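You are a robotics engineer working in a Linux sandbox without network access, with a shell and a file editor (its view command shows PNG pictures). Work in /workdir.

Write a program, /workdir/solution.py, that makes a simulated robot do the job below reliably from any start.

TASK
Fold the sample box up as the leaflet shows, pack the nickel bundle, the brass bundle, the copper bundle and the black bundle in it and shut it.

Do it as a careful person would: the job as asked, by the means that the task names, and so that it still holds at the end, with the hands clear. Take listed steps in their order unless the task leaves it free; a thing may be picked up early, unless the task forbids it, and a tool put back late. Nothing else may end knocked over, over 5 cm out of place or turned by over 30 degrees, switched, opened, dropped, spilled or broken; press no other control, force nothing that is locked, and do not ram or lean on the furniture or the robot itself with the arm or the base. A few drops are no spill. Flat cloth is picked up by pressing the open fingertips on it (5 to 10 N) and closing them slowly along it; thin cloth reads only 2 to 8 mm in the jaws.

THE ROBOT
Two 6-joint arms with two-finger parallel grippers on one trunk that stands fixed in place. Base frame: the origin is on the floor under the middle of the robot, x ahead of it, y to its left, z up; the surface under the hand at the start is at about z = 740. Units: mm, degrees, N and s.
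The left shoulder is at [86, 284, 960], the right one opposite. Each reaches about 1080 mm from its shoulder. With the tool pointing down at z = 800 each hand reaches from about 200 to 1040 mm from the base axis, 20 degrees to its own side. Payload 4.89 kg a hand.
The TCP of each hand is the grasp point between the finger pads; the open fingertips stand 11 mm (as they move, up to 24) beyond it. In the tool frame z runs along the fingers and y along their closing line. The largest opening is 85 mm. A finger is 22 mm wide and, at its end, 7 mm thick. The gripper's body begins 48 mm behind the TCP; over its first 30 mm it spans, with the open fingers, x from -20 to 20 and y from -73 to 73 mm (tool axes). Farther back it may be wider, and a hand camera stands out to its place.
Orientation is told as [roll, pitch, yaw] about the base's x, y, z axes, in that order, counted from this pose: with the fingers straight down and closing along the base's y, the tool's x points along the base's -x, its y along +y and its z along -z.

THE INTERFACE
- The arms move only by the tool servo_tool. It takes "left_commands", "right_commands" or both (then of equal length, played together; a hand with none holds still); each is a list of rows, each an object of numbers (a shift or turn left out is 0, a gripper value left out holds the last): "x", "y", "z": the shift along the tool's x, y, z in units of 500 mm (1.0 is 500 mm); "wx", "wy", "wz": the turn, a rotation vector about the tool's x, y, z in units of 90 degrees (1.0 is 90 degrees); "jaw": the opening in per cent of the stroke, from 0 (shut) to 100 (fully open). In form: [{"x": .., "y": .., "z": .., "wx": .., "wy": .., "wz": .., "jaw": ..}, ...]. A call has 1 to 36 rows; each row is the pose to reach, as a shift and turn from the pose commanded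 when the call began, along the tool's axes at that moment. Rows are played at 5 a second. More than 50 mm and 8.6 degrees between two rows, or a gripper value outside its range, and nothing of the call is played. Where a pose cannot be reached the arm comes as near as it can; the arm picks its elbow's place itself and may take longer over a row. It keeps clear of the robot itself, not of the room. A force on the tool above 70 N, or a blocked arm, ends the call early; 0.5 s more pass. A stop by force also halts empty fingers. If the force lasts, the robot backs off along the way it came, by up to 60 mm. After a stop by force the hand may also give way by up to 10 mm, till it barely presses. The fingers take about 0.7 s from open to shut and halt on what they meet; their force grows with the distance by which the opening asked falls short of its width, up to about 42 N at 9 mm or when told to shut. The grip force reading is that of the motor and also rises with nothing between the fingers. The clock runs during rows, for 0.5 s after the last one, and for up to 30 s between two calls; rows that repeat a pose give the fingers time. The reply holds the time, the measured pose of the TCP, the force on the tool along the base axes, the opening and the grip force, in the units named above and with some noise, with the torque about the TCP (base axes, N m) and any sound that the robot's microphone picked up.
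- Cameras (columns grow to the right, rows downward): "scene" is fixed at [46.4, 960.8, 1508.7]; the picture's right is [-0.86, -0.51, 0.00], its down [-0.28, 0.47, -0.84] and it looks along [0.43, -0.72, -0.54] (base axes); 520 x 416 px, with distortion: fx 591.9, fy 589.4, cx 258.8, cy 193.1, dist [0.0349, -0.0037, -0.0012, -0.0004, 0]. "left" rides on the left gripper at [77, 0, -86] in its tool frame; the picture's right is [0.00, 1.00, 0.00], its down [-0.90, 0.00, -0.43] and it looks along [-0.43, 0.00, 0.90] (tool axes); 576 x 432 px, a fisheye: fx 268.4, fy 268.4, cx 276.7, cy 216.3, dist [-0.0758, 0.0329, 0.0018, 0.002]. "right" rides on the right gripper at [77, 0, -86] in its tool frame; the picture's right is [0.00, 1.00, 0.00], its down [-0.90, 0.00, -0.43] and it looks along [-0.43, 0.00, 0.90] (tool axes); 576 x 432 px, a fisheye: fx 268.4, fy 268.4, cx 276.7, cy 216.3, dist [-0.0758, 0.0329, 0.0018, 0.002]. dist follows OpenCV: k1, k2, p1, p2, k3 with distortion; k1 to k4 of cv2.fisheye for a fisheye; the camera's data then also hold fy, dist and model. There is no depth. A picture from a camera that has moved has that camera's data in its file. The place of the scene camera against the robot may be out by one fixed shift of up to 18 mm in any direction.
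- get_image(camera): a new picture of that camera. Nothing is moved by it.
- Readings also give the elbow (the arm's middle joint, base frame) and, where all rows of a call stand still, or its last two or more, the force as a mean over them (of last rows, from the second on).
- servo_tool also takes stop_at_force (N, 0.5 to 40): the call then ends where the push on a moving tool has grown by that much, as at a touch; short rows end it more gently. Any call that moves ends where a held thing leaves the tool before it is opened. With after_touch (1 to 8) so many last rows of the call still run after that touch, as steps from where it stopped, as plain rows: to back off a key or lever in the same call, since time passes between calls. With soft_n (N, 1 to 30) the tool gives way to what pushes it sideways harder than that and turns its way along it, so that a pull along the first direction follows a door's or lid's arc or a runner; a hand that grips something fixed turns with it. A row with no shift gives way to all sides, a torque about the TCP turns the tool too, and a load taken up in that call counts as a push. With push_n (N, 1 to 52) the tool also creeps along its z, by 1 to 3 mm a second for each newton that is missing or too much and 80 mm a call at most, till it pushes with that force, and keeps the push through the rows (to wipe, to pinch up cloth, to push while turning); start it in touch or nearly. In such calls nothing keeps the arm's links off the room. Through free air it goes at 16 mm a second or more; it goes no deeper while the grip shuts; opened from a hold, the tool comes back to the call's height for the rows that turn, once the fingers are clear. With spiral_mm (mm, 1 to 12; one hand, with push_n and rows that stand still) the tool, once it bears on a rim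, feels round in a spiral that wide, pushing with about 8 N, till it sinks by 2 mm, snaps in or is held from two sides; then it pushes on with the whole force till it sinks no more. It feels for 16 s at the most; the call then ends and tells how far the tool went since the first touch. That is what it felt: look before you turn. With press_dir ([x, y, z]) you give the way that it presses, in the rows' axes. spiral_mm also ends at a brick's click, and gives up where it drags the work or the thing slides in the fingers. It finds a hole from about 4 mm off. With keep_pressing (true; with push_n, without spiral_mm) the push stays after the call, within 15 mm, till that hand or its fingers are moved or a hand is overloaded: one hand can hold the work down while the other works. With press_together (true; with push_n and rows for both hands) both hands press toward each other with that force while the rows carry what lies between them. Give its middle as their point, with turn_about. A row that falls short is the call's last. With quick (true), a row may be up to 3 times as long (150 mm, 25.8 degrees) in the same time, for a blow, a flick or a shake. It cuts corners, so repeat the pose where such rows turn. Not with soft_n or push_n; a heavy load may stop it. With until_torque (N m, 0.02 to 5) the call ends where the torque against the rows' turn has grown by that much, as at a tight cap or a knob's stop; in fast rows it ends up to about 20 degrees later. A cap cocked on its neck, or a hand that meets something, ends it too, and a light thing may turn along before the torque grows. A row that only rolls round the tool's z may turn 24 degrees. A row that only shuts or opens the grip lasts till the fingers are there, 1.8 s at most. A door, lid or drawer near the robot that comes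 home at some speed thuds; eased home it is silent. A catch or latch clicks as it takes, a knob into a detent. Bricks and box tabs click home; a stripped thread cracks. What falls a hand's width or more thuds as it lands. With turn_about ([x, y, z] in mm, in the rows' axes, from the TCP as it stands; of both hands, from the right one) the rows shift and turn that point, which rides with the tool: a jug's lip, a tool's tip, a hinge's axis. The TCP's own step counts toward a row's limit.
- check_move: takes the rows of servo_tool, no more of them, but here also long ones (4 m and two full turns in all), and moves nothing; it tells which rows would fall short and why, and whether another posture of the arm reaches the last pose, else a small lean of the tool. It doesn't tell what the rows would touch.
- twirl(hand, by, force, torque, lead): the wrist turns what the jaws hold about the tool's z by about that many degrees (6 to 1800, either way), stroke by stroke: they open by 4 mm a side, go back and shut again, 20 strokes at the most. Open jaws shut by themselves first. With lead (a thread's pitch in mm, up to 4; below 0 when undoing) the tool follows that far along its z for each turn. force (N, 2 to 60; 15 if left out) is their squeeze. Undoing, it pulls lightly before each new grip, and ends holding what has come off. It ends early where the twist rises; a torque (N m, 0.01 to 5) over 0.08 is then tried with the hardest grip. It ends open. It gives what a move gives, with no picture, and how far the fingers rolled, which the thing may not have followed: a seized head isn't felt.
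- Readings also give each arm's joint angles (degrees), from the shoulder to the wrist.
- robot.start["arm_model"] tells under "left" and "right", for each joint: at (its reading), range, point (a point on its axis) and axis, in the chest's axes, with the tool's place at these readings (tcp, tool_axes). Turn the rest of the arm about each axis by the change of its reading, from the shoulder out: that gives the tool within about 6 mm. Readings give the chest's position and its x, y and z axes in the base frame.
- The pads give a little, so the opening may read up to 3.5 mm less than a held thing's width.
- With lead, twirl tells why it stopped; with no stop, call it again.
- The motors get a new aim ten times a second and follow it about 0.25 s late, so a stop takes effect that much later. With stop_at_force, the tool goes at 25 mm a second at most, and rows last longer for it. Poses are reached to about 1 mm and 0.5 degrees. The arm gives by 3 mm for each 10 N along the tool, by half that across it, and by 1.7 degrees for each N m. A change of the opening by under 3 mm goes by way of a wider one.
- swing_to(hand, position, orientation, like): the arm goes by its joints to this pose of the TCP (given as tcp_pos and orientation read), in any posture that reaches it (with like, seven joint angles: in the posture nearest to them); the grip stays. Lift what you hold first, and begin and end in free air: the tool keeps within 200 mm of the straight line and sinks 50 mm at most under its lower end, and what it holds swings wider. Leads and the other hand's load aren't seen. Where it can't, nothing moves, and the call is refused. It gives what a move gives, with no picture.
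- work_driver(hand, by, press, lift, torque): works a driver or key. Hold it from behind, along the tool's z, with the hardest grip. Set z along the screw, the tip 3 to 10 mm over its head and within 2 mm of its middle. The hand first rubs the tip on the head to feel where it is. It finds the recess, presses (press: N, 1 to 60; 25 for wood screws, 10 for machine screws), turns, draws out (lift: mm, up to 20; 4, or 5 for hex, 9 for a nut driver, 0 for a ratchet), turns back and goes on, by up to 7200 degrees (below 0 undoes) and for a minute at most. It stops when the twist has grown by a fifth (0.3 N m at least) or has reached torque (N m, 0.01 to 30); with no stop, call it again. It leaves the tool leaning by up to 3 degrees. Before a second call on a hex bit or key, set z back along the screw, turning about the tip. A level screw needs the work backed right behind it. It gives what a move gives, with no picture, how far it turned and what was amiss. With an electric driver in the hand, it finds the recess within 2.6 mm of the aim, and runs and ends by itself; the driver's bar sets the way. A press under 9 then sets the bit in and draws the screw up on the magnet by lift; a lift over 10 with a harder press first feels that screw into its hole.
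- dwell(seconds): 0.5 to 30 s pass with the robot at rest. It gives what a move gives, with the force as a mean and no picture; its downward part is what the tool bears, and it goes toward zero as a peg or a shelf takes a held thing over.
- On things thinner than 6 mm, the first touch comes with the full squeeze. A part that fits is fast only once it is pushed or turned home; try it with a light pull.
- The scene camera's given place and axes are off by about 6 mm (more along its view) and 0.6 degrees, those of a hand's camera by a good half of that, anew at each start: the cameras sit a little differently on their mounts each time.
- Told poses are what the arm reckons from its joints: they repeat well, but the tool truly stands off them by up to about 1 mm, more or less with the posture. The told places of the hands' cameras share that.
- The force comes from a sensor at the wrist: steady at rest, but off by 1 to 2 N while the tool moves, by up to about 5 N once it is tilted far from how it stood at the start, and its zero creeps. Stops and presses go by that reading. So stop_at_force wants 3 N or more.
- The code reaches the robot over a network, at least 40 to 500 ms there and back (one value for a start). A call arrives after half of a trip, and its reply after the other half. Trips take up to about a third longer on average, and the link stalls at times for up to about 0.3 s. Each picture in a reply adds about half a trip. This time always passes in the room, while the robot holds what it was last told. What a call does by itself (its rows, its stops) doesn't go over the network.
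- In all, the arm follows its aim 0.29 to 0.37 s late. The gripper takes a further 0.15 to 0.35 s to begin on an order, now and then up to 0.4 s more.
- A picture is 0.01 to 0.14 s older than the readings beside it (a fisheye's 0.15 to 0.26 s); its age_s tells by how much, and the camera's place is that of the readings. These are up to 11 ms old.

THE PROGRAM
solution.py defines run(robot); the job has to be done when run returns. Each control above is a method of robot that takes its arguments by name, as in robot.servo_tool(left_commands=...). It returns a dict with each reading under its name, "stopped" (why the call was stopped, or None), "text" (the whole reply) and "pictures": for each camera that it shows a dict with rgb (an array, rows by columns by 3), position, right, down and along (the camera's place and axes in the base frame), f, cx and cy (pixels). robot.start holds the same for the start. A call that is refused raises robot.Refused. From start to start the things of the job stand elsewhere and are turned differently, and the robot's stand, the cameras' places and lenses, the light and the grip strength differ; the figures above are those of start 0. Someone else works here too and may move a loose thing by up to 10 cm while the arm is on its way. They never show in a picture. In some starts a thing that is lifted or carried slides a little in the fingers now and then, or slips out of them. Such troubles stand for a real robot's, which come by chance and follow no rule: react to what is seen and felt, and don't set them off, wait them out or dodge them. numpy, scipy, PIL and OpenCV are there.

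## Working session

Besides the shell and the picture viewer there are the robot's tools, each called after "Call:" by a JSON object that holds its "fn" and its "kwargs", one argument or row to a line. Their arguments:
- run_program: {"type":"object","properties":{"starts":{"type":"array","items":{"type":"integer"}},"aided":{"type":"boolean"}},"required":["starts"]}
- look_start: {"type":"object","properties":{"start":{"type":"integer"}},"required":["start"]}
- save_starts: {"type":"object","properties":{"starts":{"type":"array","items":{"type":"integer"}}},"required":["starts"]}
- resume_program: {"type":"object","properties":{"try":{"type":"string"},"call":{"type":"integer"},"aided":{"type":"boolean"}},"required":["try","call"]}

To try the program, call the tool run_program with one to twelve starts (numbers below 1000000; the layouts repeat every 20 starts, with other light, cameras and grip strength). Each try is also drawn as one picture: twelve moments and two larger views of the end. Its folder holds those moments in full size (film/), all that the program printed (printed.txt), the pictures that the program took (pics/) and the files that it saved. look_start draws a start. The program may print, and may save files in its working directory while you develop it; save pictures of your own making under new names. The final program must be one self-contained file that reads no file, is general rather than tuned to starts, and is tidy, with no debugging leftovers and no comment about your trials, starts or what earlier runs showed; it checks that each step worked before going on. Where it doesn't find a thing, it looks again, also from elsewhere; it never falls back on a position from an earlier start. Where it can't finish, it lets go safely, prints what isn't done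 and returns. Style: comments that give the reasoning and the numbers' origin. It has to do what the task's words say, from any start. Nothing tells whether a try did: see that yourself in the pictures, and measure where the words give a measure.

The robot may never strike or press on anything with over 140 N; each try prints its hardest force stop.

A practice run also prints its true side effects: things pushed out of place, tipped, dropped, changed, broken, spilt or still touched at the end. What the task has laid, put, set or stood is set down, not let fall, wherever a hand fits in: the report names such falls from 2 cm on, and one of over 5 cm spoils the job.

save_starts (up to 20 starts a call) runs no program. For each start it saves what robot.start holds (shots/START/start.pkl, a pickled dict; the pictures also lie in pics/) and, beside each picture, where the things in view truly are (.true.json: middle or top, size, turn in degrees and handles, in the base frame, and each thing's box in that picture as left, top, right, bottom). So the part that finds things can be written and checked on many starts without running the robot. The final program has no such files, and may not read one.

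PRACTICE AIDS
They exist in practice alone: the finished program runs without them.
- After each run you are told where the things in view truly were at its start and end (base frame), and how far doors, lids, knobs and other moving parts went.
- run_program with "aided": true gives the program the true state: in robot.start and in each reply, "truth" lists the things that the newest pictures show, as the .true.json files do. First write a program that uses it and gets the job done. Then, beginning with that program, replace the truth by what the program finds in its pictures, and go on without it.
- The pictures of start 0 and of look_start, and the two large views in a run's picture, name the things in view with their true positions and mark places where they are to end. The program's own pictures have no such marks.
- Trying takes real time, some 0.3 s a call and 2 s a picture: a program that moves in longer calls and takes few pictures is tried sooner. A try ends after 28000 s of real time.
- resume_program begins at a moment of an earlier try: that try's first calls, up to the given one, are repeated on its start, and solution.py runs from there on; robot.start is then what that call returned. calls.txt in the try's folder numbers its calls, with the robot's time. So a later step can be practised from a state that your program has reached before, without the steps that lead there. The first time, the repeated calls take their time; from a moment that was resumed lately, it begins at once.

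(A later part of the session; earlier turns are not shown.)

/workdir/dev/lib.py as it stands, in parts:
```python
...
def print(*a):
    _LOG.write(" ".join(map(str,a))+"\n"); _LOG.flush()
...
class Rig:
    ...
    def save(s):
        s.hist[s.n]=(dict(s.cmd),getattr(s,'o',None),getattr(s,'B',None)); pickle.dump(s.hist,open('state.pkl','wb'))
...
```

View /workdir/runs/053_start1000/film.png

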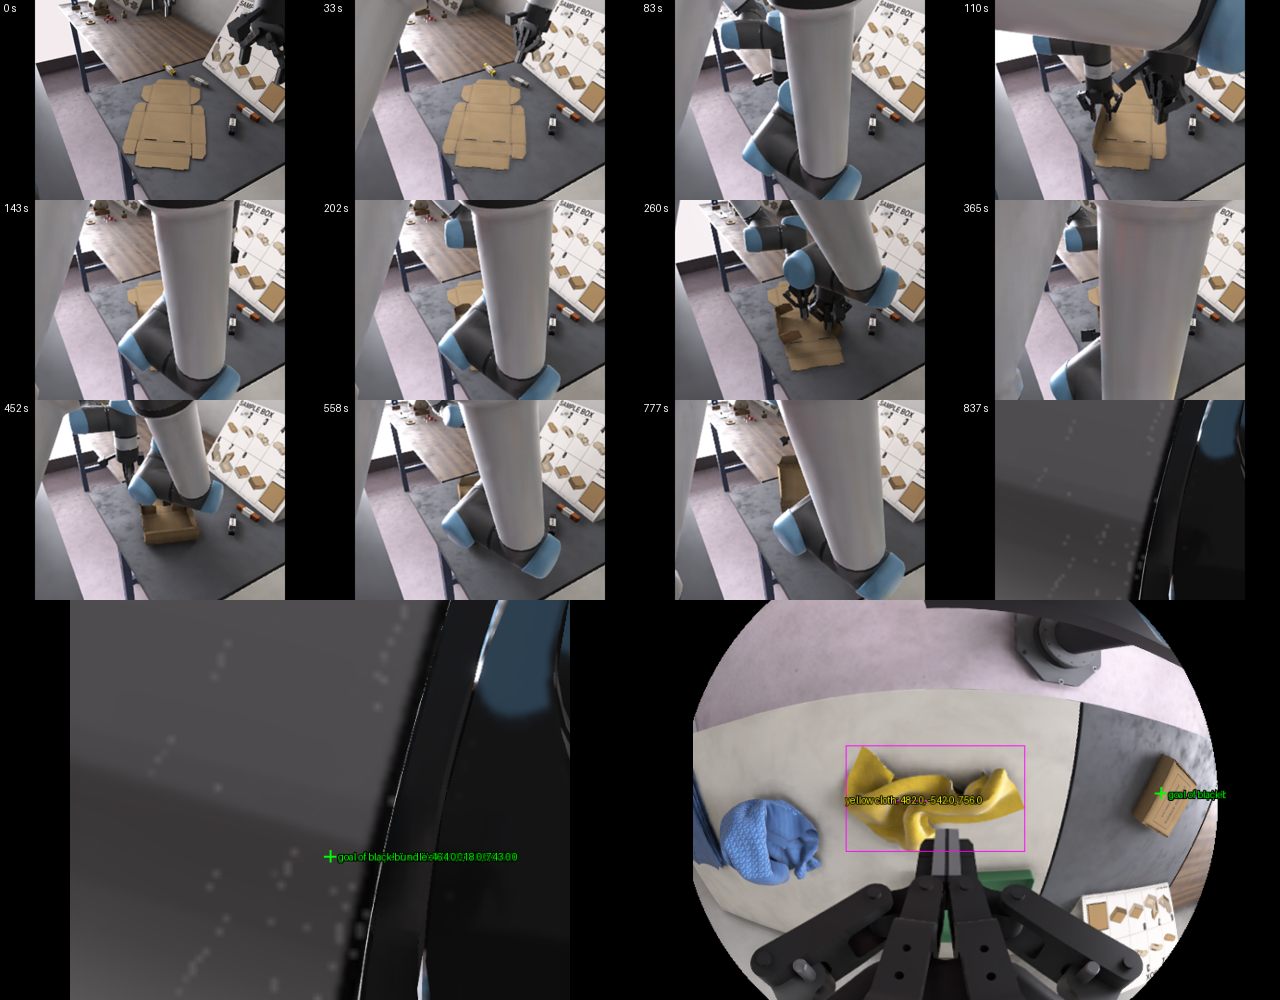

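Call:
{"fn": "run_program", "kwargs": {
  "starts": [1012,1013,1014,1015,1016,1017,1018,1019,1020,1021,1022,1023]
}}

```text
start 1012: the program ran to its end; ended at 740 s after 307 calls; force stops 0; side effects: none; picture: runs/054_start1012/film.png
truly, at the start (base frame, mm): sample box middle [398.0, -57.0, 741.0], turned 158.0 degrees; nickel bundle middle [514.0, 192.0, 749.0], turned -156.0 degrees; sample box inside top [398.0, -59.0, 743.0], turned 158.0 degrees; brass bundle middle [639.0, 70.0, 749.0], turned 176.0 degrees; copper bundle middle [664.0, -48.0, 749.0], turned -65.0 degrees; black bundle middle [618.0, -213.0, 749.0], turned 66.0 degrees; sample box inner wall middle [452.0, 72.0, 741.0], turned to 0.0 degrees (shut 90.0, open 0.0); sample box wall top middle [442.0, 50.0, 741.0], turned to -0.0 degrees (shut 90.0, open 0.0); sample box front wall middle [433.0, 27.0, 741.0], turned to -0.0 degrees (shut 90.0, open 0.0); sample box left front ear middle [524.0, -9.0, 741.0], turned to -0.0 degrees (shut 90.0, open 0.0); sample box right front ear middle [343.0, 66.0, 741.0], turned to -0.0 degrees (shut 90.0, open 0.0); green tray middle [710.0, -510.0, 755.0], turned -90.0 degrees; sample box left side middle [489.0, -95.0, 741.0], turned to 0.0 degrees (shut 90.0, open 0.0); box leaflet middle [836.0, -51.0, 873.0], turned -88.0 degrees; sample box left back ear middle [454.0, -178.0, 741.0], turned to 0.0 degrees (shut 90.0, open 0.0); sample box left lid wing middle [411.0, -256.0, 741.0], turned to 0.0 degrees (shut 90.0, open 0.0)
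truly, at the end (base frame, mm): sample box middle [427.0, -32.0, 741.0], turned 174.0 degrees; nickel bundle middle [470.0, -35.0, 752.0], turned 175.0 degrees; sample box inside top [427.0, -34.0, 743.0], turned 174.0 degrees; brass bundle middle [442.0, -33.0, 752.0], turned 173.0 degrees; copper bundle middle [420.0, -31.0, 752.0], turned 176.0 degrees; black bundle middle [383.0, -27.0, 752.0], turned -6.0 degrees; yellow cloth middle [432.0, -592.0, 756.0], its own corners [[448.0, -432.0, 741.0], [426.0, -516.0, 741.0], [335.0, -706.0, 741.0], [510.0, -598.0, 741.0]], 36% lying open; green tray middle [710.0, -510.0, 755.0], turned -90.0 degrees
truly, parts that move: sample box inner wall turns from 90 (shut) to 0 (open) degrees: 0 at the start, 0 to 148 on the way, 97.9 at the end; sample box wall top turns from 90 (shut) to 0 (open) degrees: -0 at the start, -0 to 84.1 on the way, 81.1 at the end; sample box front wall turns from 90 (shut) to 0 (open) degrees: -0 at the start, -0.1 to 90.9 on the way, 89.4 at the end; sample box left front ear turns from 90 (shut) to 0 (open) degrees: -0 at the start, -1.6 to 153.4 on the way, 89.5 at the end; sample box right front ear turns from 90 (shut) to 0 (open) degrees: -0 at the start, -0.1 to 155 on the way, 89.5 at the end; sample box left side turns from 90 (shut) to 0 (open) degrees: 0 at the start, 0 to 135.1 on the way, 89.6 at the end; sample box left back ear turns from 90 (shut) to 0 (open) degrees: 0 at the start, -1.6 to 151.8 on the way, 89.5 at the end; sample box left lid wing turns from 90 (shut) to 0 (open) degrees: 0 at the start, 0 to 165.2 on the way, 95.4 at the end

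start 1013: the program ran to its end; ended at 765 s after 314 calls; force stops 0; side effects: none; picture: runs/054_start1013/film.png
truly, at the start (base frame, mm): sample box middle [446.0, -1.0, 741.0], turned 153.0 degrees; nickel bundle middle [673.0, 295.0, 749.0], turned 77.0 degrees; sample box inside top [445.0, -3.0, 743.0], turned 153.0 degrees; brass bundle middle [676.0, 54.0, 749.0], turned 164.0 degrees; copper bundle middle [646.0, -51.0, 749.0], turned -164.0 degrees; black bundle middle [590.0, -180.0, 749.0], turned -20.0 degrees; sample box left back ear middle [492.0, -126.0, 741.0], turned to 0.0 degrees (shut 90.0, open 0.0); sample box left lid wing middle [443.0, -201.0, 741.0], turned to 0.0 degrees (shut 90.0, open 0.0); sample box left side middle [533.0, -46.0, 741.0], turned to -0.0 degrees (shut 90.0, open 0.0); green tray middle [760.0, -410.0, 755.0], turned -90.0 degrees; sample box inner wall middle [510.0, 124.0, 741.0], turned to 0.0 degrees (shut 90.0, open 0.0); sample box wall top middle [498.0, 102.0, 741.0], turned to 0.0 degrees (shut 90.0, open 0.0); box leaflet middle [856.0, -3.0, 873.0], turned -86.0 degrees; sample box back wall middle [405.0, -82.0, 741.0], turned to -0.0 degrees (shut 90.0, open 0.0); sample box lid middle [366.0, -158.0, 741.0], turned to 0.0 degrees (shut 90.0, open 0.0); yellow cloth middle [482.0, -492.0, 756.0], its own corners [[497.0, -332.0, 741.0], [476.0, -416.0, 741.0], [385.0, -606.0, 741.0], [559.0, -498.0, 741.0]], 36% lying open
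truly, at the end (base frame, mm): sample box middle [452.0, -1.0, 741.0], turned 165.0 degrees; nickel bundle middle [496.0, -9.0, 752.0], turned -13.0 degrees; sample box inside top [451.0, -3.0, 743.0], turned 165.0 degrees; brass bundle middle [473.0, -5.0, 752.0], turned 167.0 degrees; copper bundle middle [442.0, 2.0, 752.0], turned 168.0 degrees; black bundle middle [410.0, 12.0, 752.0], turned 165.0 degrees; yellow cloth middle [482.0, -492.0, 756.0], its own corners [[497.0, -332.0, 741.0], [476.0, -416.0, 741.0], [385.0, -606.0, 741.0], [559.0, -498.0, 741.0]], 36% lying open
truly, parts that move: sample box left back ear turns from 90 (shut) to 0 (open) degrees: 0 at the start, -2 to 152.4 on the way, 89.4 at the end; sample box left lid wing turns from 90 (shut) to 0 (open) degrees: 0 at the start, 0 to 163.9 on the way, 95.3 at the end; sample box left side turns from 90 (shut) to 0 (open) degrees: -0 at the start, -0 to 135.3 on the way, 89.7 at the end; sample box inner wall turns from 90 (shut) to 0 (open) degrees: 0 at the start, 0 to 147.1 on the way, 102.3 at the end; sample box wall top turns from 90 (shut) to 0 (open) degrees: 0 at the start, 0 to 80.1 on the way, 76.7 at the end; sample box back wall turns from 90 (shut) to 0 (open) degrees: -0 at the start, -1 to 90.6 on the way, 87.3 at the end; sample box lid turns from 90 (shut) to 0 (open) degrees: 0 at the start, -2.4 to 95.7 on the way, 95.7 at the end; sample box right front ear turns from 90 (shut) to 0 (open) degrees: -0 at the start, -0.9 to 152.6 on the way, 89.6 at the end

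start 1014: the program ran to its end; ended at 717 s after 308 calls; force stops 0; side effects: none; picture: runs/054_start1014/film.png
truly, at the start (base frame, mm): sample box middle [409.0, 65.0, 741.0], turned -180.0 degrees; nickel bundle middle [597.0, 134.0, 749.0], turned 169.0 degrees; sample box inside top [409.0, 63.0, 743.0], turned -180.0 degrees; brass bundle middle [594.0, -42.0, 749.0], turned 129.0 degrees; copper bundle middle [669.0, -221.0, 749.0], turned 159.0 degrees; black bundle middle [597.0, -123.0, 749.0], turned 66.0 degrees; sample box left front ear middle [507.0, 158.0, 741.0], turned to -0.0 degrees (shut 90.0, open 0.0); sample box left lid wing middle [497.0, -114.0, 741.0], turned to 0.0 degrees (shut 90.0, open 0.0); sample box lid flap middle [409.0, -192.0, 741.0], turned to 0.0 degrees (shut 90.0, open 0.0); sample box lid middle [409.0, -111.0, 741.0], turned to -0.0 degrees (shut 90.0, open 0.0); sample box left side middle [507.0, 65.0, 741.0], turned to 0.0 degrees (shut 90.0, open 0.0); sample box left back ear middle [507.0, -25.0, 741.0], turned to 0.0 degrees (shut 90.0, open 0.0); sample box inner wall middle [409.0, 205.0, 741.0], turned to 0.0 degrees (shut 90.0, open 0.0); sample box wall top middle [409.0, 181.0, 741.0], turned to -0.0 degrees (shut 90.0, open 0.0); sample box front wall middle [409.0, 156.0, 741.0], turned to -0.0 degrees (shut 90.0, open 0.0); sample box back wall middle [409.0, -26.0, 741.0], turned to -0.0 degrees (shut 90.0, open 0.0)
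truly, at the end (base frame, mm): sample box middle [416.0, 65.0, 741.0], turned 174.0 degrees; nickel bundle middle [459.0, 62.0, 752.0], turned 176.0 degrees; sample box inside top [416.0, 64.0, 743.0], turned 174.0 degrees; brass bundle middle [437.0, 62.0, 752.0], turned -7.0 degrees; copper bundle middle [409.0, 68.0, 752.0], turned -3.0 degrees; black bundle middle [371.0, 69.0, 752.0], turned -5.0 degrees; yellow cloth middle [432.0, -592.0, 756.0], its own corners [[447.0, -432.0, 741.0], [426.0, -516.0, 741.0], [335.0, -706.0, 741.0], [509.0, -598.0, 741.0]], 36% lying open; green tray middle [710.0, -510.0, 755.0], turned -90.0 degrees
truly, parts that move: sample box left front ear turns from 90 (shut) to 0 (open) degrees: -0 at the start, -1 to 152.9 on the way, 89.6 at the end; sample box left lid wing turns from 90 (shut) to 0 (open) degrees: 0 at the start, 0 to 164.3 on the way, 94.9 at the end; sample box lid flap turns from 90 (shut) to 0 (open) degrees: 0 at the start, 0 to 101.4 on the way, 83.9 at the end; sample box lid turns from 90 (shut) to 0 (open) degrees: -0 at the start, -0.2 to 95.7 on the way, 95.7 at the end; sample box left side turns from 90 (shut) to 0 (open) degrees: 0 at the start, 0 to 134.7 on the way, 89.7 at the end; sample box left back ear turns from 90 (shut) to 0 (open) degrees: 0 at the start, -1 to 149.7 on the way, 89.5 at the end; sample box inner wall turns from 90 (shut) to 0 (open) degrees: 0 at the start, 0 to 147.5 on the way, 102.2 at the end; sample box wall top turns from 90 (shut) to 0 (open) degrees: -0 at the start, -0 to 79.9 on the way, 76.6 at the end

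start 1015: the program ran to its end; ended at 814 s after 304 calls; force stops 0; side effects: none; picture: runs/054_start1015/film.png
truly, at the start (base frame, mm): sample box middle [365.0, -40.0, 741.0], turned 157.0 degrees; nickel bundle middle [596.0, 188.0, 749.0], turned -13.0 degrees; sample box inside top [364.0, -42.0, 743.0], turned 157.0 degrees; brass bundle middle [565.0, 80.0, 749.0], turned 87.0 degrees; copper bundle middle [619.0, 1.0, 749.0], turned -18.0 degrees; black bundle middle [540.0, -181.0, 749.0], turned 23.0 degrees; box leaflet middle [780.0, -44.0, 873.0], turned -85.0 degrees; green tray middle [660.0, -460.0, 755.0], turned -90.0 degrees; sample box left back ear middle [420.0, -161.0, 741.0], turned to 0.0 degrees (shut 90.0, open 0.0); sample box left side middle [455.0, -79.0, 741.0], turned to 0.0 degrees (shut 90.0, open 0.0); sample box inner wall middle [420.0, 89.0, 741.0], turned to 0.0 degrees (shut 90.0, open 0.0); sample box left lid wing middle [376.0, -239.0, 741.0], turned to 0.0 degrees (shut 90.0, open 0.0); sample box wall top middle [411.0, 66.0, 741.0], turned to 0.0 degrees (shut 90.0, open 0.0); sample box left front ear middle [492.0, 7.0, 741.0], turned to -0.0 degrees (shut 90.0, open 0.0); sample box front wall middle [401.0, 43.0, 741.0], turned to -0.0 degrees (shut 90.0, open 0.0)
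truly, at the end (base frame, mm): sample box middle [384.0, 28.0, 741.0], turned 173.0 degrees; nickel bundle middle [431.0, 24.0, 752.0], turned -6.0 degrees; sample box inside top [384.0, 26.0, 743.0], turned 173.0 degrees; brass bundle middle [410.0, 26.0, 752.0], turned -4.0 degrees; copper bundle middle [373.0, 29.0, 752.0], turned -7.0 degrees; black bundle middle [340.0, 34.0, 752.0], turned -7.0 degrees; yellow cloth middle [382.0, -542.0, 756.0], its own corners [[397.0, -382.0, 741.0], [376.0, -466.0, 741.0], [285.0, -656.0, 741.0], [459.0, -548.0, 741.0]], 36% lying open; green tray middle [660.0, -460.0, 755.0], turned -90.0 degrees
truly, parts that move: sample box left back ear turns from 90 (shut) to 0 (open) degrees: 0 at the start, -1 to 153.9 on the way, 89.5 at the end; sample box left side turns from 90 (shut) to 0 (open) degrees: 0 at the start, 0 to 134.7 on the way, 89.4 at the end; sample box inner wall turns from 90 (shut) to 0 (open) degrees: 0 at the start, 0 to 150.1 on the way, 100.1 at the end; sample box left lid wing turns from 90 (shut) to 0 (open) degrees: 0 at the start, 0 to 165.1 on the way, 95.1 at the end; sample box wall top turns from 90 (shut) to 0 (open) degrees: 0 at the start, 0 to 82.5 on the way, 79 at the end; sample box left front ear turns from 90 (shut) to 0 (open) degrees: -0 at the start, -1 to 157.9 on the way, 89.5 at the end; sample box front wall turns from 90 (shut) to 0 (open) degrees: -0 at the start, -0.1 to 90.9 on the way, 89.5 at the end; sample box lid turns from 90 (shut) to 0 (open) degrees: 0 at the start, -0.2 to 93.1 on the way, 93.1 at the end

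start 1016: the program ran to its end; ended at 861 s after 328 calls; force stops 0; side effects: none; picture: runs/054_start1016/film.png
truly, at the start (base frame, mm): sample box middle [411.0, 92.0, 741.0], turned 160.0 degrees; nickel bundle middle [607.0, 134.0, 749.0], turned 121.0 degrees; sample box inside top [410.0, 91.0, 743.0], turned 160.0 degrees; brass bundle middle [584.0, -4.0, 749.0], turned -162.0 degrees; copper bundle middle [596.0, -103.0, 749.0], turned 77.0 degrees; black bundle middle [565.0, -205.0, 749.0], turned -170.0 degrees; sample box left front ear middle [535.0, 145.0, 741.0], turned to -0.0 degrees (shut 90.0, open 0.0); sample box inner wall middle [460.0, 224.0, 741.0], turned to 0.0 degrees (shut 90.0, open 0.0); sample box wall top middle [451.0, 201.0, 741.0], turned to -0.0 degrees (shut 90.0, open 0.0); sample box front wall middle [443.0, 177.0, 741.0], turned to -0.0 degrees (shut 90.0, open 0.0); sample box left side middle [503.0, 58.0, 741.0], turned to 0.0 degrees (shut 90.0, open 0.0); green tray middle [710.0, -460.0, 755.0], turned -90.0 degrees; sample box right front ear middle [351.0, 214.0, 741.0], turned to -0.0 degrees (shut 90.0, open 0.0); box leaflet middle [776.0, -54.0, 873.0], turned -90.0 degrees; sample box right side middle [319.0, 127.0, 741.0], turned to 0.0 degrees (shut 90.0, open 0.0); sample box left back ear middle [471.0, -26.0, 741.0], turned to 0.0 degrees (shut 90.0, open 0.0)
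truly, at the end (base frame, mm): sample box middle [404.0, 94.0, 741.0], turned 172.0 degrees; nickel bundle middle [451.0, 91.0, 752.0], turned -3.0 degrees; sample box inside top [404.0, 93.0, 743.0], turned 172.0 degrees; brass bundle middle [429.0, 92.0, 752.0], turned 175.0 degrees; copper bundle middle [395.0, 98.0, 752.0], turned -6.0 degrees; black bundle middle [361.0, 100.0, 752.0], turned 172.0 degrees; yellow cloth middle [432.0, -542.0, 756.0], its own corners [[448.0, -382.0, 741.0], [426.0, -466.0, 741.0], [335.0, -656.0, 741.0], [510.0, -548.0, 741.0]], 36% lying open; sample box wall top middle [413.0, 160.0, 785.0], turned to 78.8 degrees (shut 90.0, open 0.0); green tray middle [710.0, -460.0, 755.0], turned -90.0 degrees; sample box front wall middle [413.0, 163.0, 763.0], turned to 89.5 degrees (shut 90.0, open 0.0)
truly, parts that move: sample box left front ear turns from 90 (shut) to 0 (open) degrees: -0 at the start, -0.1 to 153.8 on the way, 89.6 at the end; sample box inner wall turns from 90 (shut) to 0 (open) degrees: 0 at the start, 0 to 145.8 on the way, 100.2 at the end; sample box wall top turns from 90 (shut) to 0 (open) degrees: -0 at the start, -0 to 82.7 on the way, 78.8 at the end; sample box front wall turns from 90 (shut) to 0 (open) degrees: -0 at the start, -0.1 to 90.7 on the way, 89.5 at the end; sample box left side turns from 90 (shut) to 0 (open) degrees: 0 at the start, 0 to 134.2 on the way, 89.6 at the end; sample box right front ear turns from 90 (shut) to 0 (open) degrees: -0 at the start, -0.6 to 153.8 on the way, 89.6 at the end; sample box right side turns from 90 (shut) to 0 (open) degrees: 0 at the start, 0 to 134.5 on the way, 89.6 at the end; sample box left back ear turns from 90 (shut) to 0 (open) degrees: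 0 at the start, -0.1 to 155 on the way, 89.5 at the end

start 1017: the program ran to its end; ended at 860 s after 325 calls; force stops 0; side effects: none; picture: runs/054_start1017/film.png
truly, at the start (base frame, mm): sample box middle [323.0, -87.0, 741.0], turned -174.0 degrees; nickel bundle middle [605.0, -73.0, 749.0], turned 166.0 degrees; sample box inside top [324.0, -89.0, 743.0], turned -174.0 degrees; brass bundle middle [496.0, 109.0, 749.0], turned 78.0 degrees; copper bundle middle [621.0, 100.0, 749.0], turned -34.0 degrees; black bundle middle [580.0, -174.0, 749.0], turned 116.0 degrees; green tray middle [660.0, -510.0, 755.0], turned -90.0 degrees; box leaflet middle [778.0, -93.0, 873.0], turned -90.0 degrees; sample box left lid wing middle [430.0, -256.0, 741.0], turned to 0.0 degrees (shut 90.0, open 0.0); sample box left back ear middle [430.0, -167.0, 741.0], turned to 0.0 degrees (shut 90.0, open 0.0); sample box left front ear middle [411.0, 15.0, 741.0], turned to -0.0 degrees (shut 90.0, open 0.0); sample box lid flap middle [351.0, -343.0, 741.0], turned to 0.0 degrees (shut 90.0, open 0.0); sample box lid middle [342.0, -263.0, 741.0], turned to 0.0 degrees (shut 90.0, open 0.0); sample box left side middle [421.0, -77.0, 741.0], turned to 0.0 degrees (shut 90.0, open 0.0); sample box inner wall middle [309.0, 52.0, 741.0], turned to 0.0 degrees (shut 90.0, open 0.0); sample box wall top middle [311.0, 28.0, 741.0], turned to 0.0 degrees (shut 90.0, open 0.0)
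truly, at the end (base frame, mm): sample box middle [327.0, -36.0, 741.0], turned -146.0 degrees; nickel bundle middle [366.0, -7.0, 752.0], turned -144.0 degrees; sample box inside top [328.0, -37.0, 743.0], turned -146.0 degrees; brass bundle middle [345.0, -23.0, 752.0], turned 37.0 degrees; copper bundle middle [318.0, -41.0, 752.0], turned -146.0 degrees; black bundle middle [290.0, -60.0, 752.0], turned 34.0 degrees; yellow cloth middle [382.0, -592.0, 756.0], its own corners [[398.0, -432.0, 741.0], [376.0, -516.0, 741.0], [285.0, -706.0, 741.0], [460.0, -598.0, 741.0]], 36% lying open; green tray middle [660.0, -510.0, 755.0], turned -90.0 degrees
truly, parts that move: sample box left lid wing turns from 90 (shut) to 0 (open) degrees: 0 at the start, 0 to 164.4 on the way, 95.2 at the end; sample box left back ear turns from 90 (shut) to 0 (open) degrees: 0 at the start, -2.5 to 155.8 on the way, 89.5 at the end; sample box left front ear turns from 90 (shut) to 0 (open) degrees: -0 at the start, -2.6 to 153.1 on the way, 89.6 at the end; sample box lid flap turns from 90 (shut) to 0 (open) degrees: 0 at the start, 0 to 100.1 on the way, 83.6 at the end; sample box lid turns from 90 (shut) to 0 (open) degrees: 0 at the start, -0.2 to 94.9 on the way, 94.9 at the end; sample box left side turns from 90 (shut) to 0 (open) degrees: 0 at the start, 0 to 135.6 on the way, 89.6 at the end; sample box inner wall turns from 90 (shut) to 0 (open) degrees: 0 at the start, 0 to 150.4 on the way, 101.9 at the end; sample box wall top turns from 90 (shut) to 0 (open) degrees: 0 at the start, 0 to 81.4 on the way, 77.8 at the end

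start 1018: the program ran to its end; ended at 771 s after 326 calls; force stops 0; side effects: none; picture: runs/054_start1018/film.png
truly, at the start (base frame, mm): sample box middle [331.0, -8.0, 741.0], turned 174.0 degrees; nickel bundle middle [535.0, 246.0, 749.0], turned 132.0 degrees; sample box inside top [331.0, -9.0, 743.0], turned 174.0 degrees; brass bundle middle [555.0, 40.0, 749.0], turned -69.0 degrees; copper bundle middle [578.0, -176.0, 749.0], turned 23.0 degrees; black bundle middle [469.0, -243.0, 749.0], turned 158.0 degrees; green tray middle [660.0, -410.0, 755.0], turned -90.0 degrees; box leaflet middle [775.0, 13.0, 873.0], turned -81.0 degrees; sample box left front ear middle [438.0, 75.0, 741.0], turned to -0.0 degrees (shut 90.0, open 0.0); sample box inner wall middle [345.0, 132.0, 741.0], turned to 0.0 degrees (shut 90.0, open 0.0); sample box wall top middle [343.0, 108.0, 741.0], turned to 0.0 degrees (shut 90.0, open 0.0); sample box front wall middle [340.0, 83.0, 741.0], turned to -0.0 degrees (shut 90.0, open 0.0); sample box left side middle [429.0, -17.0, 741.0], turned to 0.0 degrees (shut 90.0, open 0.0); sample box left lid wing middle [401.0, -194.0, 741.0], turned to 0.0 degrees (shut 90.0, open 0.0); sample box left back ear middle [419.0, -107.0, 741.0], turned to 0.0 degrees (shut 90.0, open 0.0); sample box right front ear middle [243.0, 95.0, 741.0], turned to -0.0 degrees (shut 90.0, open 0.0)
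truly, at the end (base frame, mm): sample box middle [347.0, 35.0, 741.0], turned -173.0 degrees; nickel bundle middle [397.0, 41.0, 752.0], turned 9.0 degrees; sample box inside top [348.0, 33.0, 743.0], turned -173.0 degrees; brass bundle middle [367.0, 38.0, 752.0], turned -170.0 degrees; copper bundle middle [338.0, 34.0, 752.0], turned 8.0 degrees; black bundle middle [305.0, 30.0, 752.0], turned 7.0 degrees; yellow cloth middle [382.0, -492.0, 756.0], its own corners [[397.0, -332.0, 741.0], [376.0, -416.0, 741.0], [285.0, -606.0, 741.0], [459.0, -498.0, 741.0]], 36% lying open; green tray middle [660.0, -410.0, 755.0], turned -90.0 degrees
truly, parts that move: sample box left front ear turns from 90 (shut) to 0 (open) degrees: -0 at the start, -2.5 to 155.8 on the way, 89.6 at the end; sample box inner wall turns from 90 (shut) to 0 (open) degrees: 0 at the start, 0 to 148.3 on the way, 100.4 at the end; sample box wall top turns from 90 (shut) to 0 (open) degrees: 0 at the start, 0 to 81.8 on the way, 78.7 at the end; sample box front wall turns from 90 (shut) to 0 (open) degrees: -0 at the start, -0.2 to 90.7 on the way, 89.5 at the end; sample box left side turns from 90 (shut) to 0 (open) degrees: 0 at the start, 0 to 135.6 on the way, 89.6 at the end; sample box left lid wing turns from 90 (shut) to 0 (open) degrees: 0 at the start, 0 to 164.5 on the way, 95.2 at the end; sample box left back ear turns from 90 (shut) to 0 (open) degrees: 0 at the start, -2.4 to 155.5 on the way, 89.5 at the end; sample box right front ear turns from 90 (shut) to 0 (open) degrees: -0 at the start, -0 to 154.7 on the way, 89.6 at the end

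start 1019: the program ran to its end; ended at 723 s after 308 calls; force stops 0; side effects: none; picture: runs/054_start1019/film.png
truly, at the start (base frame, mm): sample box middle [488.0, 83.0, 741.0], turned -164.0 degrees; nickel bundle middle [688.0, 46.0, 749.0], turned 140.0 degrees; sample box inside top [488.0, 82.0, 743.0], turned -164.0 degrees; brass bundle middle [680.0, -94.0, 749.0], turned -148.0 degrees; copper bundle middle [653.0, 228.0, 749.0], turned 4.0 degrees; black bundle middle [643.0, -199.0, 749.0], turned 112.0 degrees; sample box lid flap middle [557.0, -164.0, 741.0], turned to 0.0 degrees (shut 90.0, open 0.0); sample box lid middle [535.0, -86.0, 741.0], turned to -0.0 degrees (shut 90.0, open 0.0); sample box right lid wing middle [451.0, -113.0, 741.0], turned to 0.0 degrees (shut 90.0, open 0.0); sample box left lid wing middle [621.0, -65.0, 741.0], turned to 0.0 degrees (shut 90.0, open 0.0); sample box back wall middle [512.0, -4.0, 741.0], turned to -0.0 degrees (shut 90.0, open 0.0); sample box right back ear middle [418.0, -30.0, 741.0], turned to 0.0 degrees (shut 90.0, open 0.0); sample box left back ear middle [606.0, 23.0, 741.0], turned to 0.0 degrees (shut 90.0, open 0.0); sample box left front ear middle [557.0, 199.0, 741.0], turned to -0.0 degrees (shut 90.0, open 0.0); box leaflet middle [853.0, -25.0, 873.0], turned -94.0 degrees; sample box left side middle [582.0, 110.0, 741.0], turned to 0.0 degrees (shut 90.0, open 0.0)
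truly, at the end (base frame, mm): sample box middle [496.0, 84.0, 741.0], turned -179.0 degrees; nickel bundle middle [539.0, 86.0, 752.0], turned 4.0 degrees; sample box inside top [496.0, 82.0, 743.0], turned -179.0 degrees; brass bundle middle [516.0, 84.0, 752.0], turned -175.0 degrees; copper bundle middle [483.0, 84.0, 752.0], turned 1.0 degrees; black bundle middle [449.0, 83.0, 752.0], turned 1.0 degrees; yellow cloth middle [482.0, -542.0, 756.0], its own corners [[497.0, -382.0, 741.0], [476.0, -466.0, 741.0], [385.0, -656.0, 741.0], [559.0, -548.0, 741.0]], 36% lying open
truly, parts that move: sample box lid flap turns from 90 (shut) to 0 (open) degrees: 0 at the start, 0 to 98.3 on the way, 85 at the end; sample box lid turns from 90 (shut) to 0 (open) degrees: -0 at the start, -0.7 to 93.7 on the way, 93.7 at the end; sample box right lid wing turns from 90 (shut) to 0 (open) degrees: 0 at the start, 0 to 162.4 on the way, 94.8 at the end; sample box left lid wing turns from 90 (shut) to 0 (open) degrees: 0 at the start, 0 to 162.5 on the way, 94.8 at the end; sample box back wall turns from 90 (shut) to 0 (open) degrees: -0 at the start, -1.1 to 90.6 on the way, 88.3 at the end; sample box right back ear turns from 90 (shut) to 0 (open) degrees: 0 at the start, -0.8 to 154.4 on the way, 89.4 at the end; sample box left back ear turns from 90 (shut) to 0 (open) degrees: 0 at the start, -0.1 to 150.6 on the way, 90.9 at the end; sample box left front ear turns from 90 (shut) to 0 (open) degrees: -0 at the start, -0.1 to 157.1 on the way, 89.6 at the end

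start 1020: the program ran to its end; ended at 862 s after 322 calls; force stops 0; side effects: none; picture: runs/054_start1020/film.png
truly, at the start (base frame, mm): sample box middle [458.0, -19.0, 741.0], turned -35.0 degrees; nickel bundle middle [695.0, 134.0, 749.0], turned 13.0 degrees; sample box inside top [459.0, -18.0, 743.0], turned -35.0 degrees; brass bundle middle [644.0, 275.0, 749.0], turned -3.0 degrees; copper bundle middle [718.0, -100.0, 749.0], turned 3.0 degrees; black bundle middle [636.0, -118.0, 749.0], turned -45.0 degrees; sample box lid flap middle [607.0, 191.0, 741.0], turned to 0.0 degrees (shut 90.0, open 0.0); sample box right front ear middle [484.0, -151.0, 741.0], turned to -0.0 degrees (shut 90.0, open 0.0); sample box lid middle [560.0, 125.0, 741.0], turned to 0.0 degrees (shut 90.0, open 0.0); sample box right lid wing middle [633.0, 76.0, 741.0], turned to 0.0 degrees (shut 90.0, open 0.0); sample box right side middle [538.0, -76.0, 741.0], turned to 0.0 degrees (shut 90.0, open 0.0); box leaflet middle [871.0, 31.0, 873.0], turned -95.0 degrees; sample box left lid wing middle [490.0, 178.0, 741.0], turned to 0.0 degrees (shut 90.0, open 0.0); green tray middle [760.0, -460.0, 755.0], turned -90.0 degrees; sample box right back ear middle [590.0, -2.0, 741.0], turned to 0.0 degrees (shut 90.0, open 0.0); sample box front wall middle [406.0, -93.0, 741.0], turned to -0.0 degrees (shut 90.0, open 0.0)
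truly, at the end (base frame, mm): sample box inside top [466.0, -15.0, 743.0], turned -20.0 degrees; yellow cloth middle [482.0, -542.0, 756.0], its own corners [[497.0, -382.0, 741.0], [476.0, -466.0, 741.0], [385.0, -656.0, 741.0], [559.0, -548.0, 741.0]], 36% lying open
truly, parts that move: sample box lid flap turns from 90 (shut) to 0 (open) degrees: 0 at the start, 0 to 104.2 on the way, 84.7 at the end; sample box right front ear turns from 90 (shut) to 0 (open) degrees: -0 at the start, -0.2 to 150.8 on the way, 89.6 at the end; sample box lid turns from 90 (shut) to 0 (open) degrees: 0 at the start, -2.1 to 94.8 on the way, 94.8 at the end; sample box right lid wing turns from 90 (shut) to 0 (open) degrees: 0 at the start, 0 to 163 on the way, 95.1 at the end; sample box right side turns from 90 (shut) to 0 (open) degrees: 0 at the start, 0 to 134.2 on the way, 89.5 at the end; sample box left lid wing turns from 90 (shut) to 0 (open) degrees: 0 at the start, 0 to 163.9 on the way, 95.8 at the end; sample box right back ear turns from 90 (shut) to 0 (open) degrees: 0 at the start, -0.2 to 154 on the way, 89.6 at the end; sample box front wall turns from 90 (shut) to 0 (open) degrees: -0 at the start, -0.1 to 90.8 on the way, 89.5 at the end

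start 1021: the program ran to its end; ended at 844 s after 331 calls; force stops 0; side effects: none; picture: runs/054_start1021/film.png
truly, at the start (base frame, mm): sample box middle [464.0, -105.0, 741.0], turned -21.0 degrees; nickel bundle middle [689.0, 156.0, 749.0], turned 87.0 degrees; sample box inside top [464.0, -103.0, 743.0], turned -21.0 degrees; brass bundle middle [673.0, 67.0, 749.0], turned 37.0 degrees; copper bundle middle [654.0, -178.0, 749.0], turned 77.0 degrees; black bundle middle [631.0, -285.0, 749.0], turned -102.0 degrees; sample box lid flap middle [555.0, 136.0, 741.0], turned to 0.0 degrees (shut 90.0, open 0.0); sample box lid middle [526.0, 60.0, 741.0], turned to 0.0 degrees (shut 90.0, open 0.0); sample box left lid wing middle [445.0, 94.0, 741.0], turned to 0.0 degrees (shut 90.0, open 0.0); sample box right lid wing middle [609.0, 31.0, 741.0], turned to 0.0 degrees (shut 90.0, open 0.0); green tray middle [760.0, -510.0, 755.0], turned -90.0 degrees; sample box back wall middle [496.0, -20.0, 741.0], turned to -0.0 degrees (shut 90.0, open 0.0); sample box right front ear middle [523.0, -226.0, 741.0], turned to -0.0 degrees (shut 90.0, open 0.0); sample box left back ear middle [404.0, 14.0, 741.0], turned to 0.0 degrees (shut 90.0, open 0.0); sample box right back ear middle [587.0, -55.0, 741.0], turned to 0.0 degrees (shut 90.0, open 0.0); yellow cloth middle [482.0, -592.0, 756.0], its own corners [[497.0, -432.0, 741.0], [476.0, -516.0, 741.0], [385.0, -706.0, 741.0], [559.0, -598.0, 741.0]], 36% lying open
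truly, at the end (base frame, mm): sample box middle [466.0, -103.0, 741.0], turned -5.0 degrees; sample box inside top [466.0, -101.0, 743.0], turned -5.0 degrees; yellow cloth middle [482.0, -592.0, 756.0], its own corners [[497.0, -432.0, 741.0], [476.0, -516.0, 741.0], [385.0, -706.0, 741.0], [559.0, -598.0, 741.0]], 36% lying open; sample box wall top middle [459.0, -168.0, 785.0], turned to 77.0 degrees (shut 90.0, open 0.0); sample box front wall middle [459.0, -172.0, 763.0], turned to 89.5 degrees (shut 90.0, open 0.0)
truly, parts that move: sample box lid flap turns from 90 (shut) to 0 (open) degrees: 0 at the start, 0 to 102.2 on the way, 84.5 at the end; sample box lid turns from 90 (shut) to 0 (open) degrees: 0 at the start, -0.7 to 94.8 on the way, 94.8 at the end; sample box left lid wing turns from 90 (shut) to 0 (open) degrees: 0 at the start, 0 to 166.2 on the way, 97.1 at the end; sample box right lid wing turns from 90 (shut) to 0 (open) degrees: 0 at the start, 0 to 164.4 on the way, 95.2 at the end; sample box back wall turns from 90 (shut) to 0 (open) degrees: -0 at the start, -0.8 to 90.6 on the way, 87.2 at the end; sample box right front ear turns from 90 (shut) to 0 (open) degrees: -0 at the start, -0.1 to 152.9 on the way, 89.6 at the end; sample box left back ear turns from 90 (shut) to 0 (open) degrees: 0 at the start, -0.2 to 155.5 on the way, 89.3 at the end; sample box right back ear turns from 90 (shut) to 0 (open) degrees: 0 at the start, -0.1 to 151.3 on the way, 89.4 at the end

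start 1022: the program ran to its end; ended at 875 s after 327 calls; force stops 0; side effects: none; picture: runs/054_start1022/film.png
truly, at the start (base frame, mm): sample box middle [441.0, 4.0, 741.0], turned 176.0 degrees; nickel bundle middle [536.0, 225.0, 749.0], turned -155.0 degrees; sample box inside top [441.0, 3.0, 743.0], turned 176.0 degrees; brass bundle middle [590.0, 110.0, 749.0], turned -145.0 degrees; copper bundle middle [600.0, -64.0, 749.0], turned 160.0 degrees; black bundle middle [555.0, -167.0, 749.0], turned 28.0 degrees; sample box left lid wing middle [515.0, -181.0, 741.0], turned to 0.0 degrees (shut 90.0, open 0.0); sample box left front ear middle [546.0, 89.0, 741.0], turned to -0.0 degrees (shut 90.0, open 0.0); sample box lid flap middle [421.0, -252.0, 741.0], turned to 0.0 degrees (shut 90.0, open 0.0); sample box inner wall middle [451.0, 144.0, 741.0], turned to 0.0 degrees (shut 90.0, open 0.0); green tray middle [660.0, -460.0, 755.0], turned -90.0 degrees; sample box lid middle [427.0, -171.0, 741.0], turned to 0.0 degrees (shut 90.0, open 0.0); sample box wall top middle [450.0, 120.0, 741.0], turned to -0.0 degrees (shut 90.0, open 0.0); box leaflet middle [778.0, -35.0, 873.0], turned -88.0 degrees; sample box left back ear middle [532.0, -93.0, 741.0], turned to 0.0 degrees (shut 90.0, open 0.0); sample box front wall middle [448.0, 95.0, 741.0], turned to -0.0 degrees (shut 90.0, open 0.0)
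truly, at the end (base frame, mm): sample box middle [412.0, 17.0, 741.0], turned 171.0 degrees; nickel bundle middle [458.0, 11.0, 752.0], turned 173.0 degrees; sample box inside top [411.0, 16.0, 743.0], turned 171.0 degrees; brass bundle middle [438.0, 15.0, 752.0], turned 172.0 degrees; copper bundle middle [401.0, 22.0, 752.0], turned -9.0 degrees; black bundle middle [367.0, 24.0, 752.0], turned -9.0 degrees; yellow cloth middle [382.0, -542.0, 756.0], its own corners [[397.0, -382.0, 741.0], [376.0, -466.0, 741.0], [285.0, -656.0, 741.0], [459.0, -548.0, 741.0]], 36% lying open; green tray middle [660.0, -460.0, 755.0], turned -90.0 degrees
truly, parts that move: sample box left lid wing turns from 90 (shut) to 0 (open) degrees: 0 at the start, 0 to 164.9 on the way, 95.2 at the end; sample box left front ear turns from 90 (shut) to 0 (open) degrees: -0 at the start, -0.8 to 154.2 on the way, 89.6 at the end; sample box lid flap turns from 90 (shut) to 0 (open) degrees: 0 at the start, 0 to 99.2 on the way, 84.4 at the end; sample box inner wall turns from 90 (shut) to 0 (open) degrees: 0 at the start, 0 to 146.1 on the way, 101.6 at the end; sample box lid turns from 90 (shut) to 0 (open) degrees: 0 at the start, -0.8 to 94.9 on the way, 94.9 at the end; sample box wall top turns from 90 (shut) to 0 (open) degrees: -0 at the start, -0 to 80.8 on the way, 77.4 at the end; sample box left back ear turns from 90 (shut) to 0 (open) degrees: 0 at the start, -0.8 to 154.1 on the way, 89.5 at the end; sample box front wall turns from 90 (shut) to 0 (open) degrees: -0 at the start, -0.1 to 90.7 on the way, 89.5 at the end

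start 1023: the program ran to its end; ended at 736 s after 306 calls; force stops 0; side effects: none; picture: runs/054_start1023/film.png
truly, at the start (base frame, mm): sample box middle [343.0, 58.0, 741.0], turned 8.0 degrees; nickel bundle middle [507.0, 214.0, 749.0], turned -140.0 degrees; sample box inside top [343.0, 60.0, 743.0], turned 8.0 degrees; brass bundle middle [538.0, -18.0, 749.0], turned 57.0 degrees; copper bundle middle [554.0, -268.0, 749.0], turned -124.0 degrees; black bundle middle [496.0, -168.0, 749.0], turned -22.0 degrees; sample box right lid wing middle [404.0, 248.0, 741.0], turned to 0.0 degrees (shut 90.0, open 0.0); sample box right back ear middle [427.0, 161.0, 741.0], turned to 0.0 degrees (shut 90.0, open 0.0); box leaflet middle [747.0, 39.0, 873.0], turned -97.0 degrees; sample box right side middle [440.0, 72.0, 741.0], turned to -0.0 degrees (shut 90.0, open 0.0); sample box lid middle [317.0, 232.0, 741.0], turned to 0.0 degrees (shut 90.0, open 0.0); sample box back wall middle [330.0, 148.0, 741.0], turned to 0.0 degrees (shut 90.0, open 0.0); sample box lid flap middle [306.0, 312.0, 741.0], turned to 0.0 degrees (shut 90.0, open 0.0); green tray middle [660.0, -460.0, 755.0], turned -90.0 degrees; sample box right front ear middle [453.0, -20.0, 741.0], turned to -0.0 degrees (shut 90.0, open 0.0); sample box left lid wing middle [230.0, 222.0, 741.0], turned to 0.0 degrees (shut 90.0, open 0.0)
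truly, at the end (base frame, mm): sample box middle [336.0, -26.0, 741.0], turned -13.0 degrees; sample box inside top [337.0, -24.0, 743.0], turned -13.0 degrees; yellow cloth middle [382.0, -542.0, 756.0], its own corners [[397.0, -382.0, 741.0], [376.0, -466.0, 741.0], [285.0, -656.0, 741.0], [459.0, -548.0, 741.0]], 36% lying open; green tray middle [660.0, -460.0, 755.0], turned -90.0 degrees
truly, parts that move: sample box right lid wing turns from 90 (shut) to 0 (open) degrees: 0 at the start, 0 to 162.4 on the way, 94.5 at the end; sample box right back ear turns from 90 (shut) to 0 (open) degrees: 0 at the start, -2 to 155.1 on the way, 89.5 at the end; sample box right side turns from 90 (shut) to 0 (open) degrees: -0 at the start, -0 to 135.3 on the way, 89.6 at the end; sample box lid turns from 90 (shut) to 0 (open) degrees: 0 at the start, -0.2 to 95 on the way, 95 at the end; sample box back wall turns from 90 (shut) to 0 (open) degrees: 0 at the start, -0.9 to 90.6 on the way, 87.2 at the end; sample box lid flap turns from 90 (shut) to 0 (open) degrees: 0 at the start, 0 to 98.4 on the way, 84.1 at the end; sample box right front ear turns from 90 (shut) to 0 (open) degrees: -0 at the start, -2 to 154.4 on the way, 89.5 at the end; sample box left lid wing turns from 90 (shut) to 0 (open) degrees: 0 at the start, 0 to 164.8 on the way, 96 at the end
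```

```bash
cd /workdir && wc -c runs/054_start*/printed.txt && ./V 054 && python3 - <<'E'
import glob
from PIL import Image, ImageDraw
ds=sorted(glob.glob('/workdir/runs/054_start*'))
print(sorted(glob.glob(ds[0]+'/film/*')))
W=Image.new('RGB',(4*480,3*380))
for i,d in enumerate(ds):
    im=Image.open(d+'/film.png').convert('RGB').crop((690,600,1230,1000)).resize((480,380))
    ImageDraw.Draw(im).text((4,4),d.split('start')[1],fill=(255,255,0))
    W.paste(im,((i%4)*480,(i//4)*380))
W.save('/workdir/pics/ends054.png')
E
md5sum solution.py runs/054_start1012/solution.py
```

```text
0 runs/054_start1012/printed.txt
0 runs/054_start1013/printed.txt
0 runs/054_start1014/printed.txt
0 runs/054_start1015/printed.txt
0 runs/054_start1016/printed.txt
0 runs/054_start1017/printed.txt
0 runs/054_start1018/printed.txt
0 runs/054_start1019/printed.txt
0 runs/054_start1020/printed.txt
0 runs/054_start1021/printed.txt
0 runs/054_start1022/printed.txt
0 runs/054_start1023/printed.txt
0 total
['/workdir/runs/054_start1012/film/00_0s.png', '/workdir/runs/054_start1012/film/01_29s.png', '/workdir/runs/054_start1012/film/02_69s.png', '/workdir/runs/054_start1012/film/03_92s.png', '/workdir/runs/054_start1012/film/04_119s.png', '/workdir/runs/054_start1012/film/05_175s.png', '/workdir/runs/054_start1012/film/06_228s.png', '/workdir/runs/054_start1012/film/07_319s.png', '/workdir/runs/054_start1012/film/08_397s.png', '/workdir/runs/054_start1012/film/09_494s.png', '/workdir/runs/054_start1012/film/10_692s.png', '/workdir/runs/054_start1012/film/11_740s.png']
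8aaf0e929ab5bab88150380051a1e705  solution.py
8aaf0e929ab5bab88150380051a1e705  runs/054_start1012/solution.py
```

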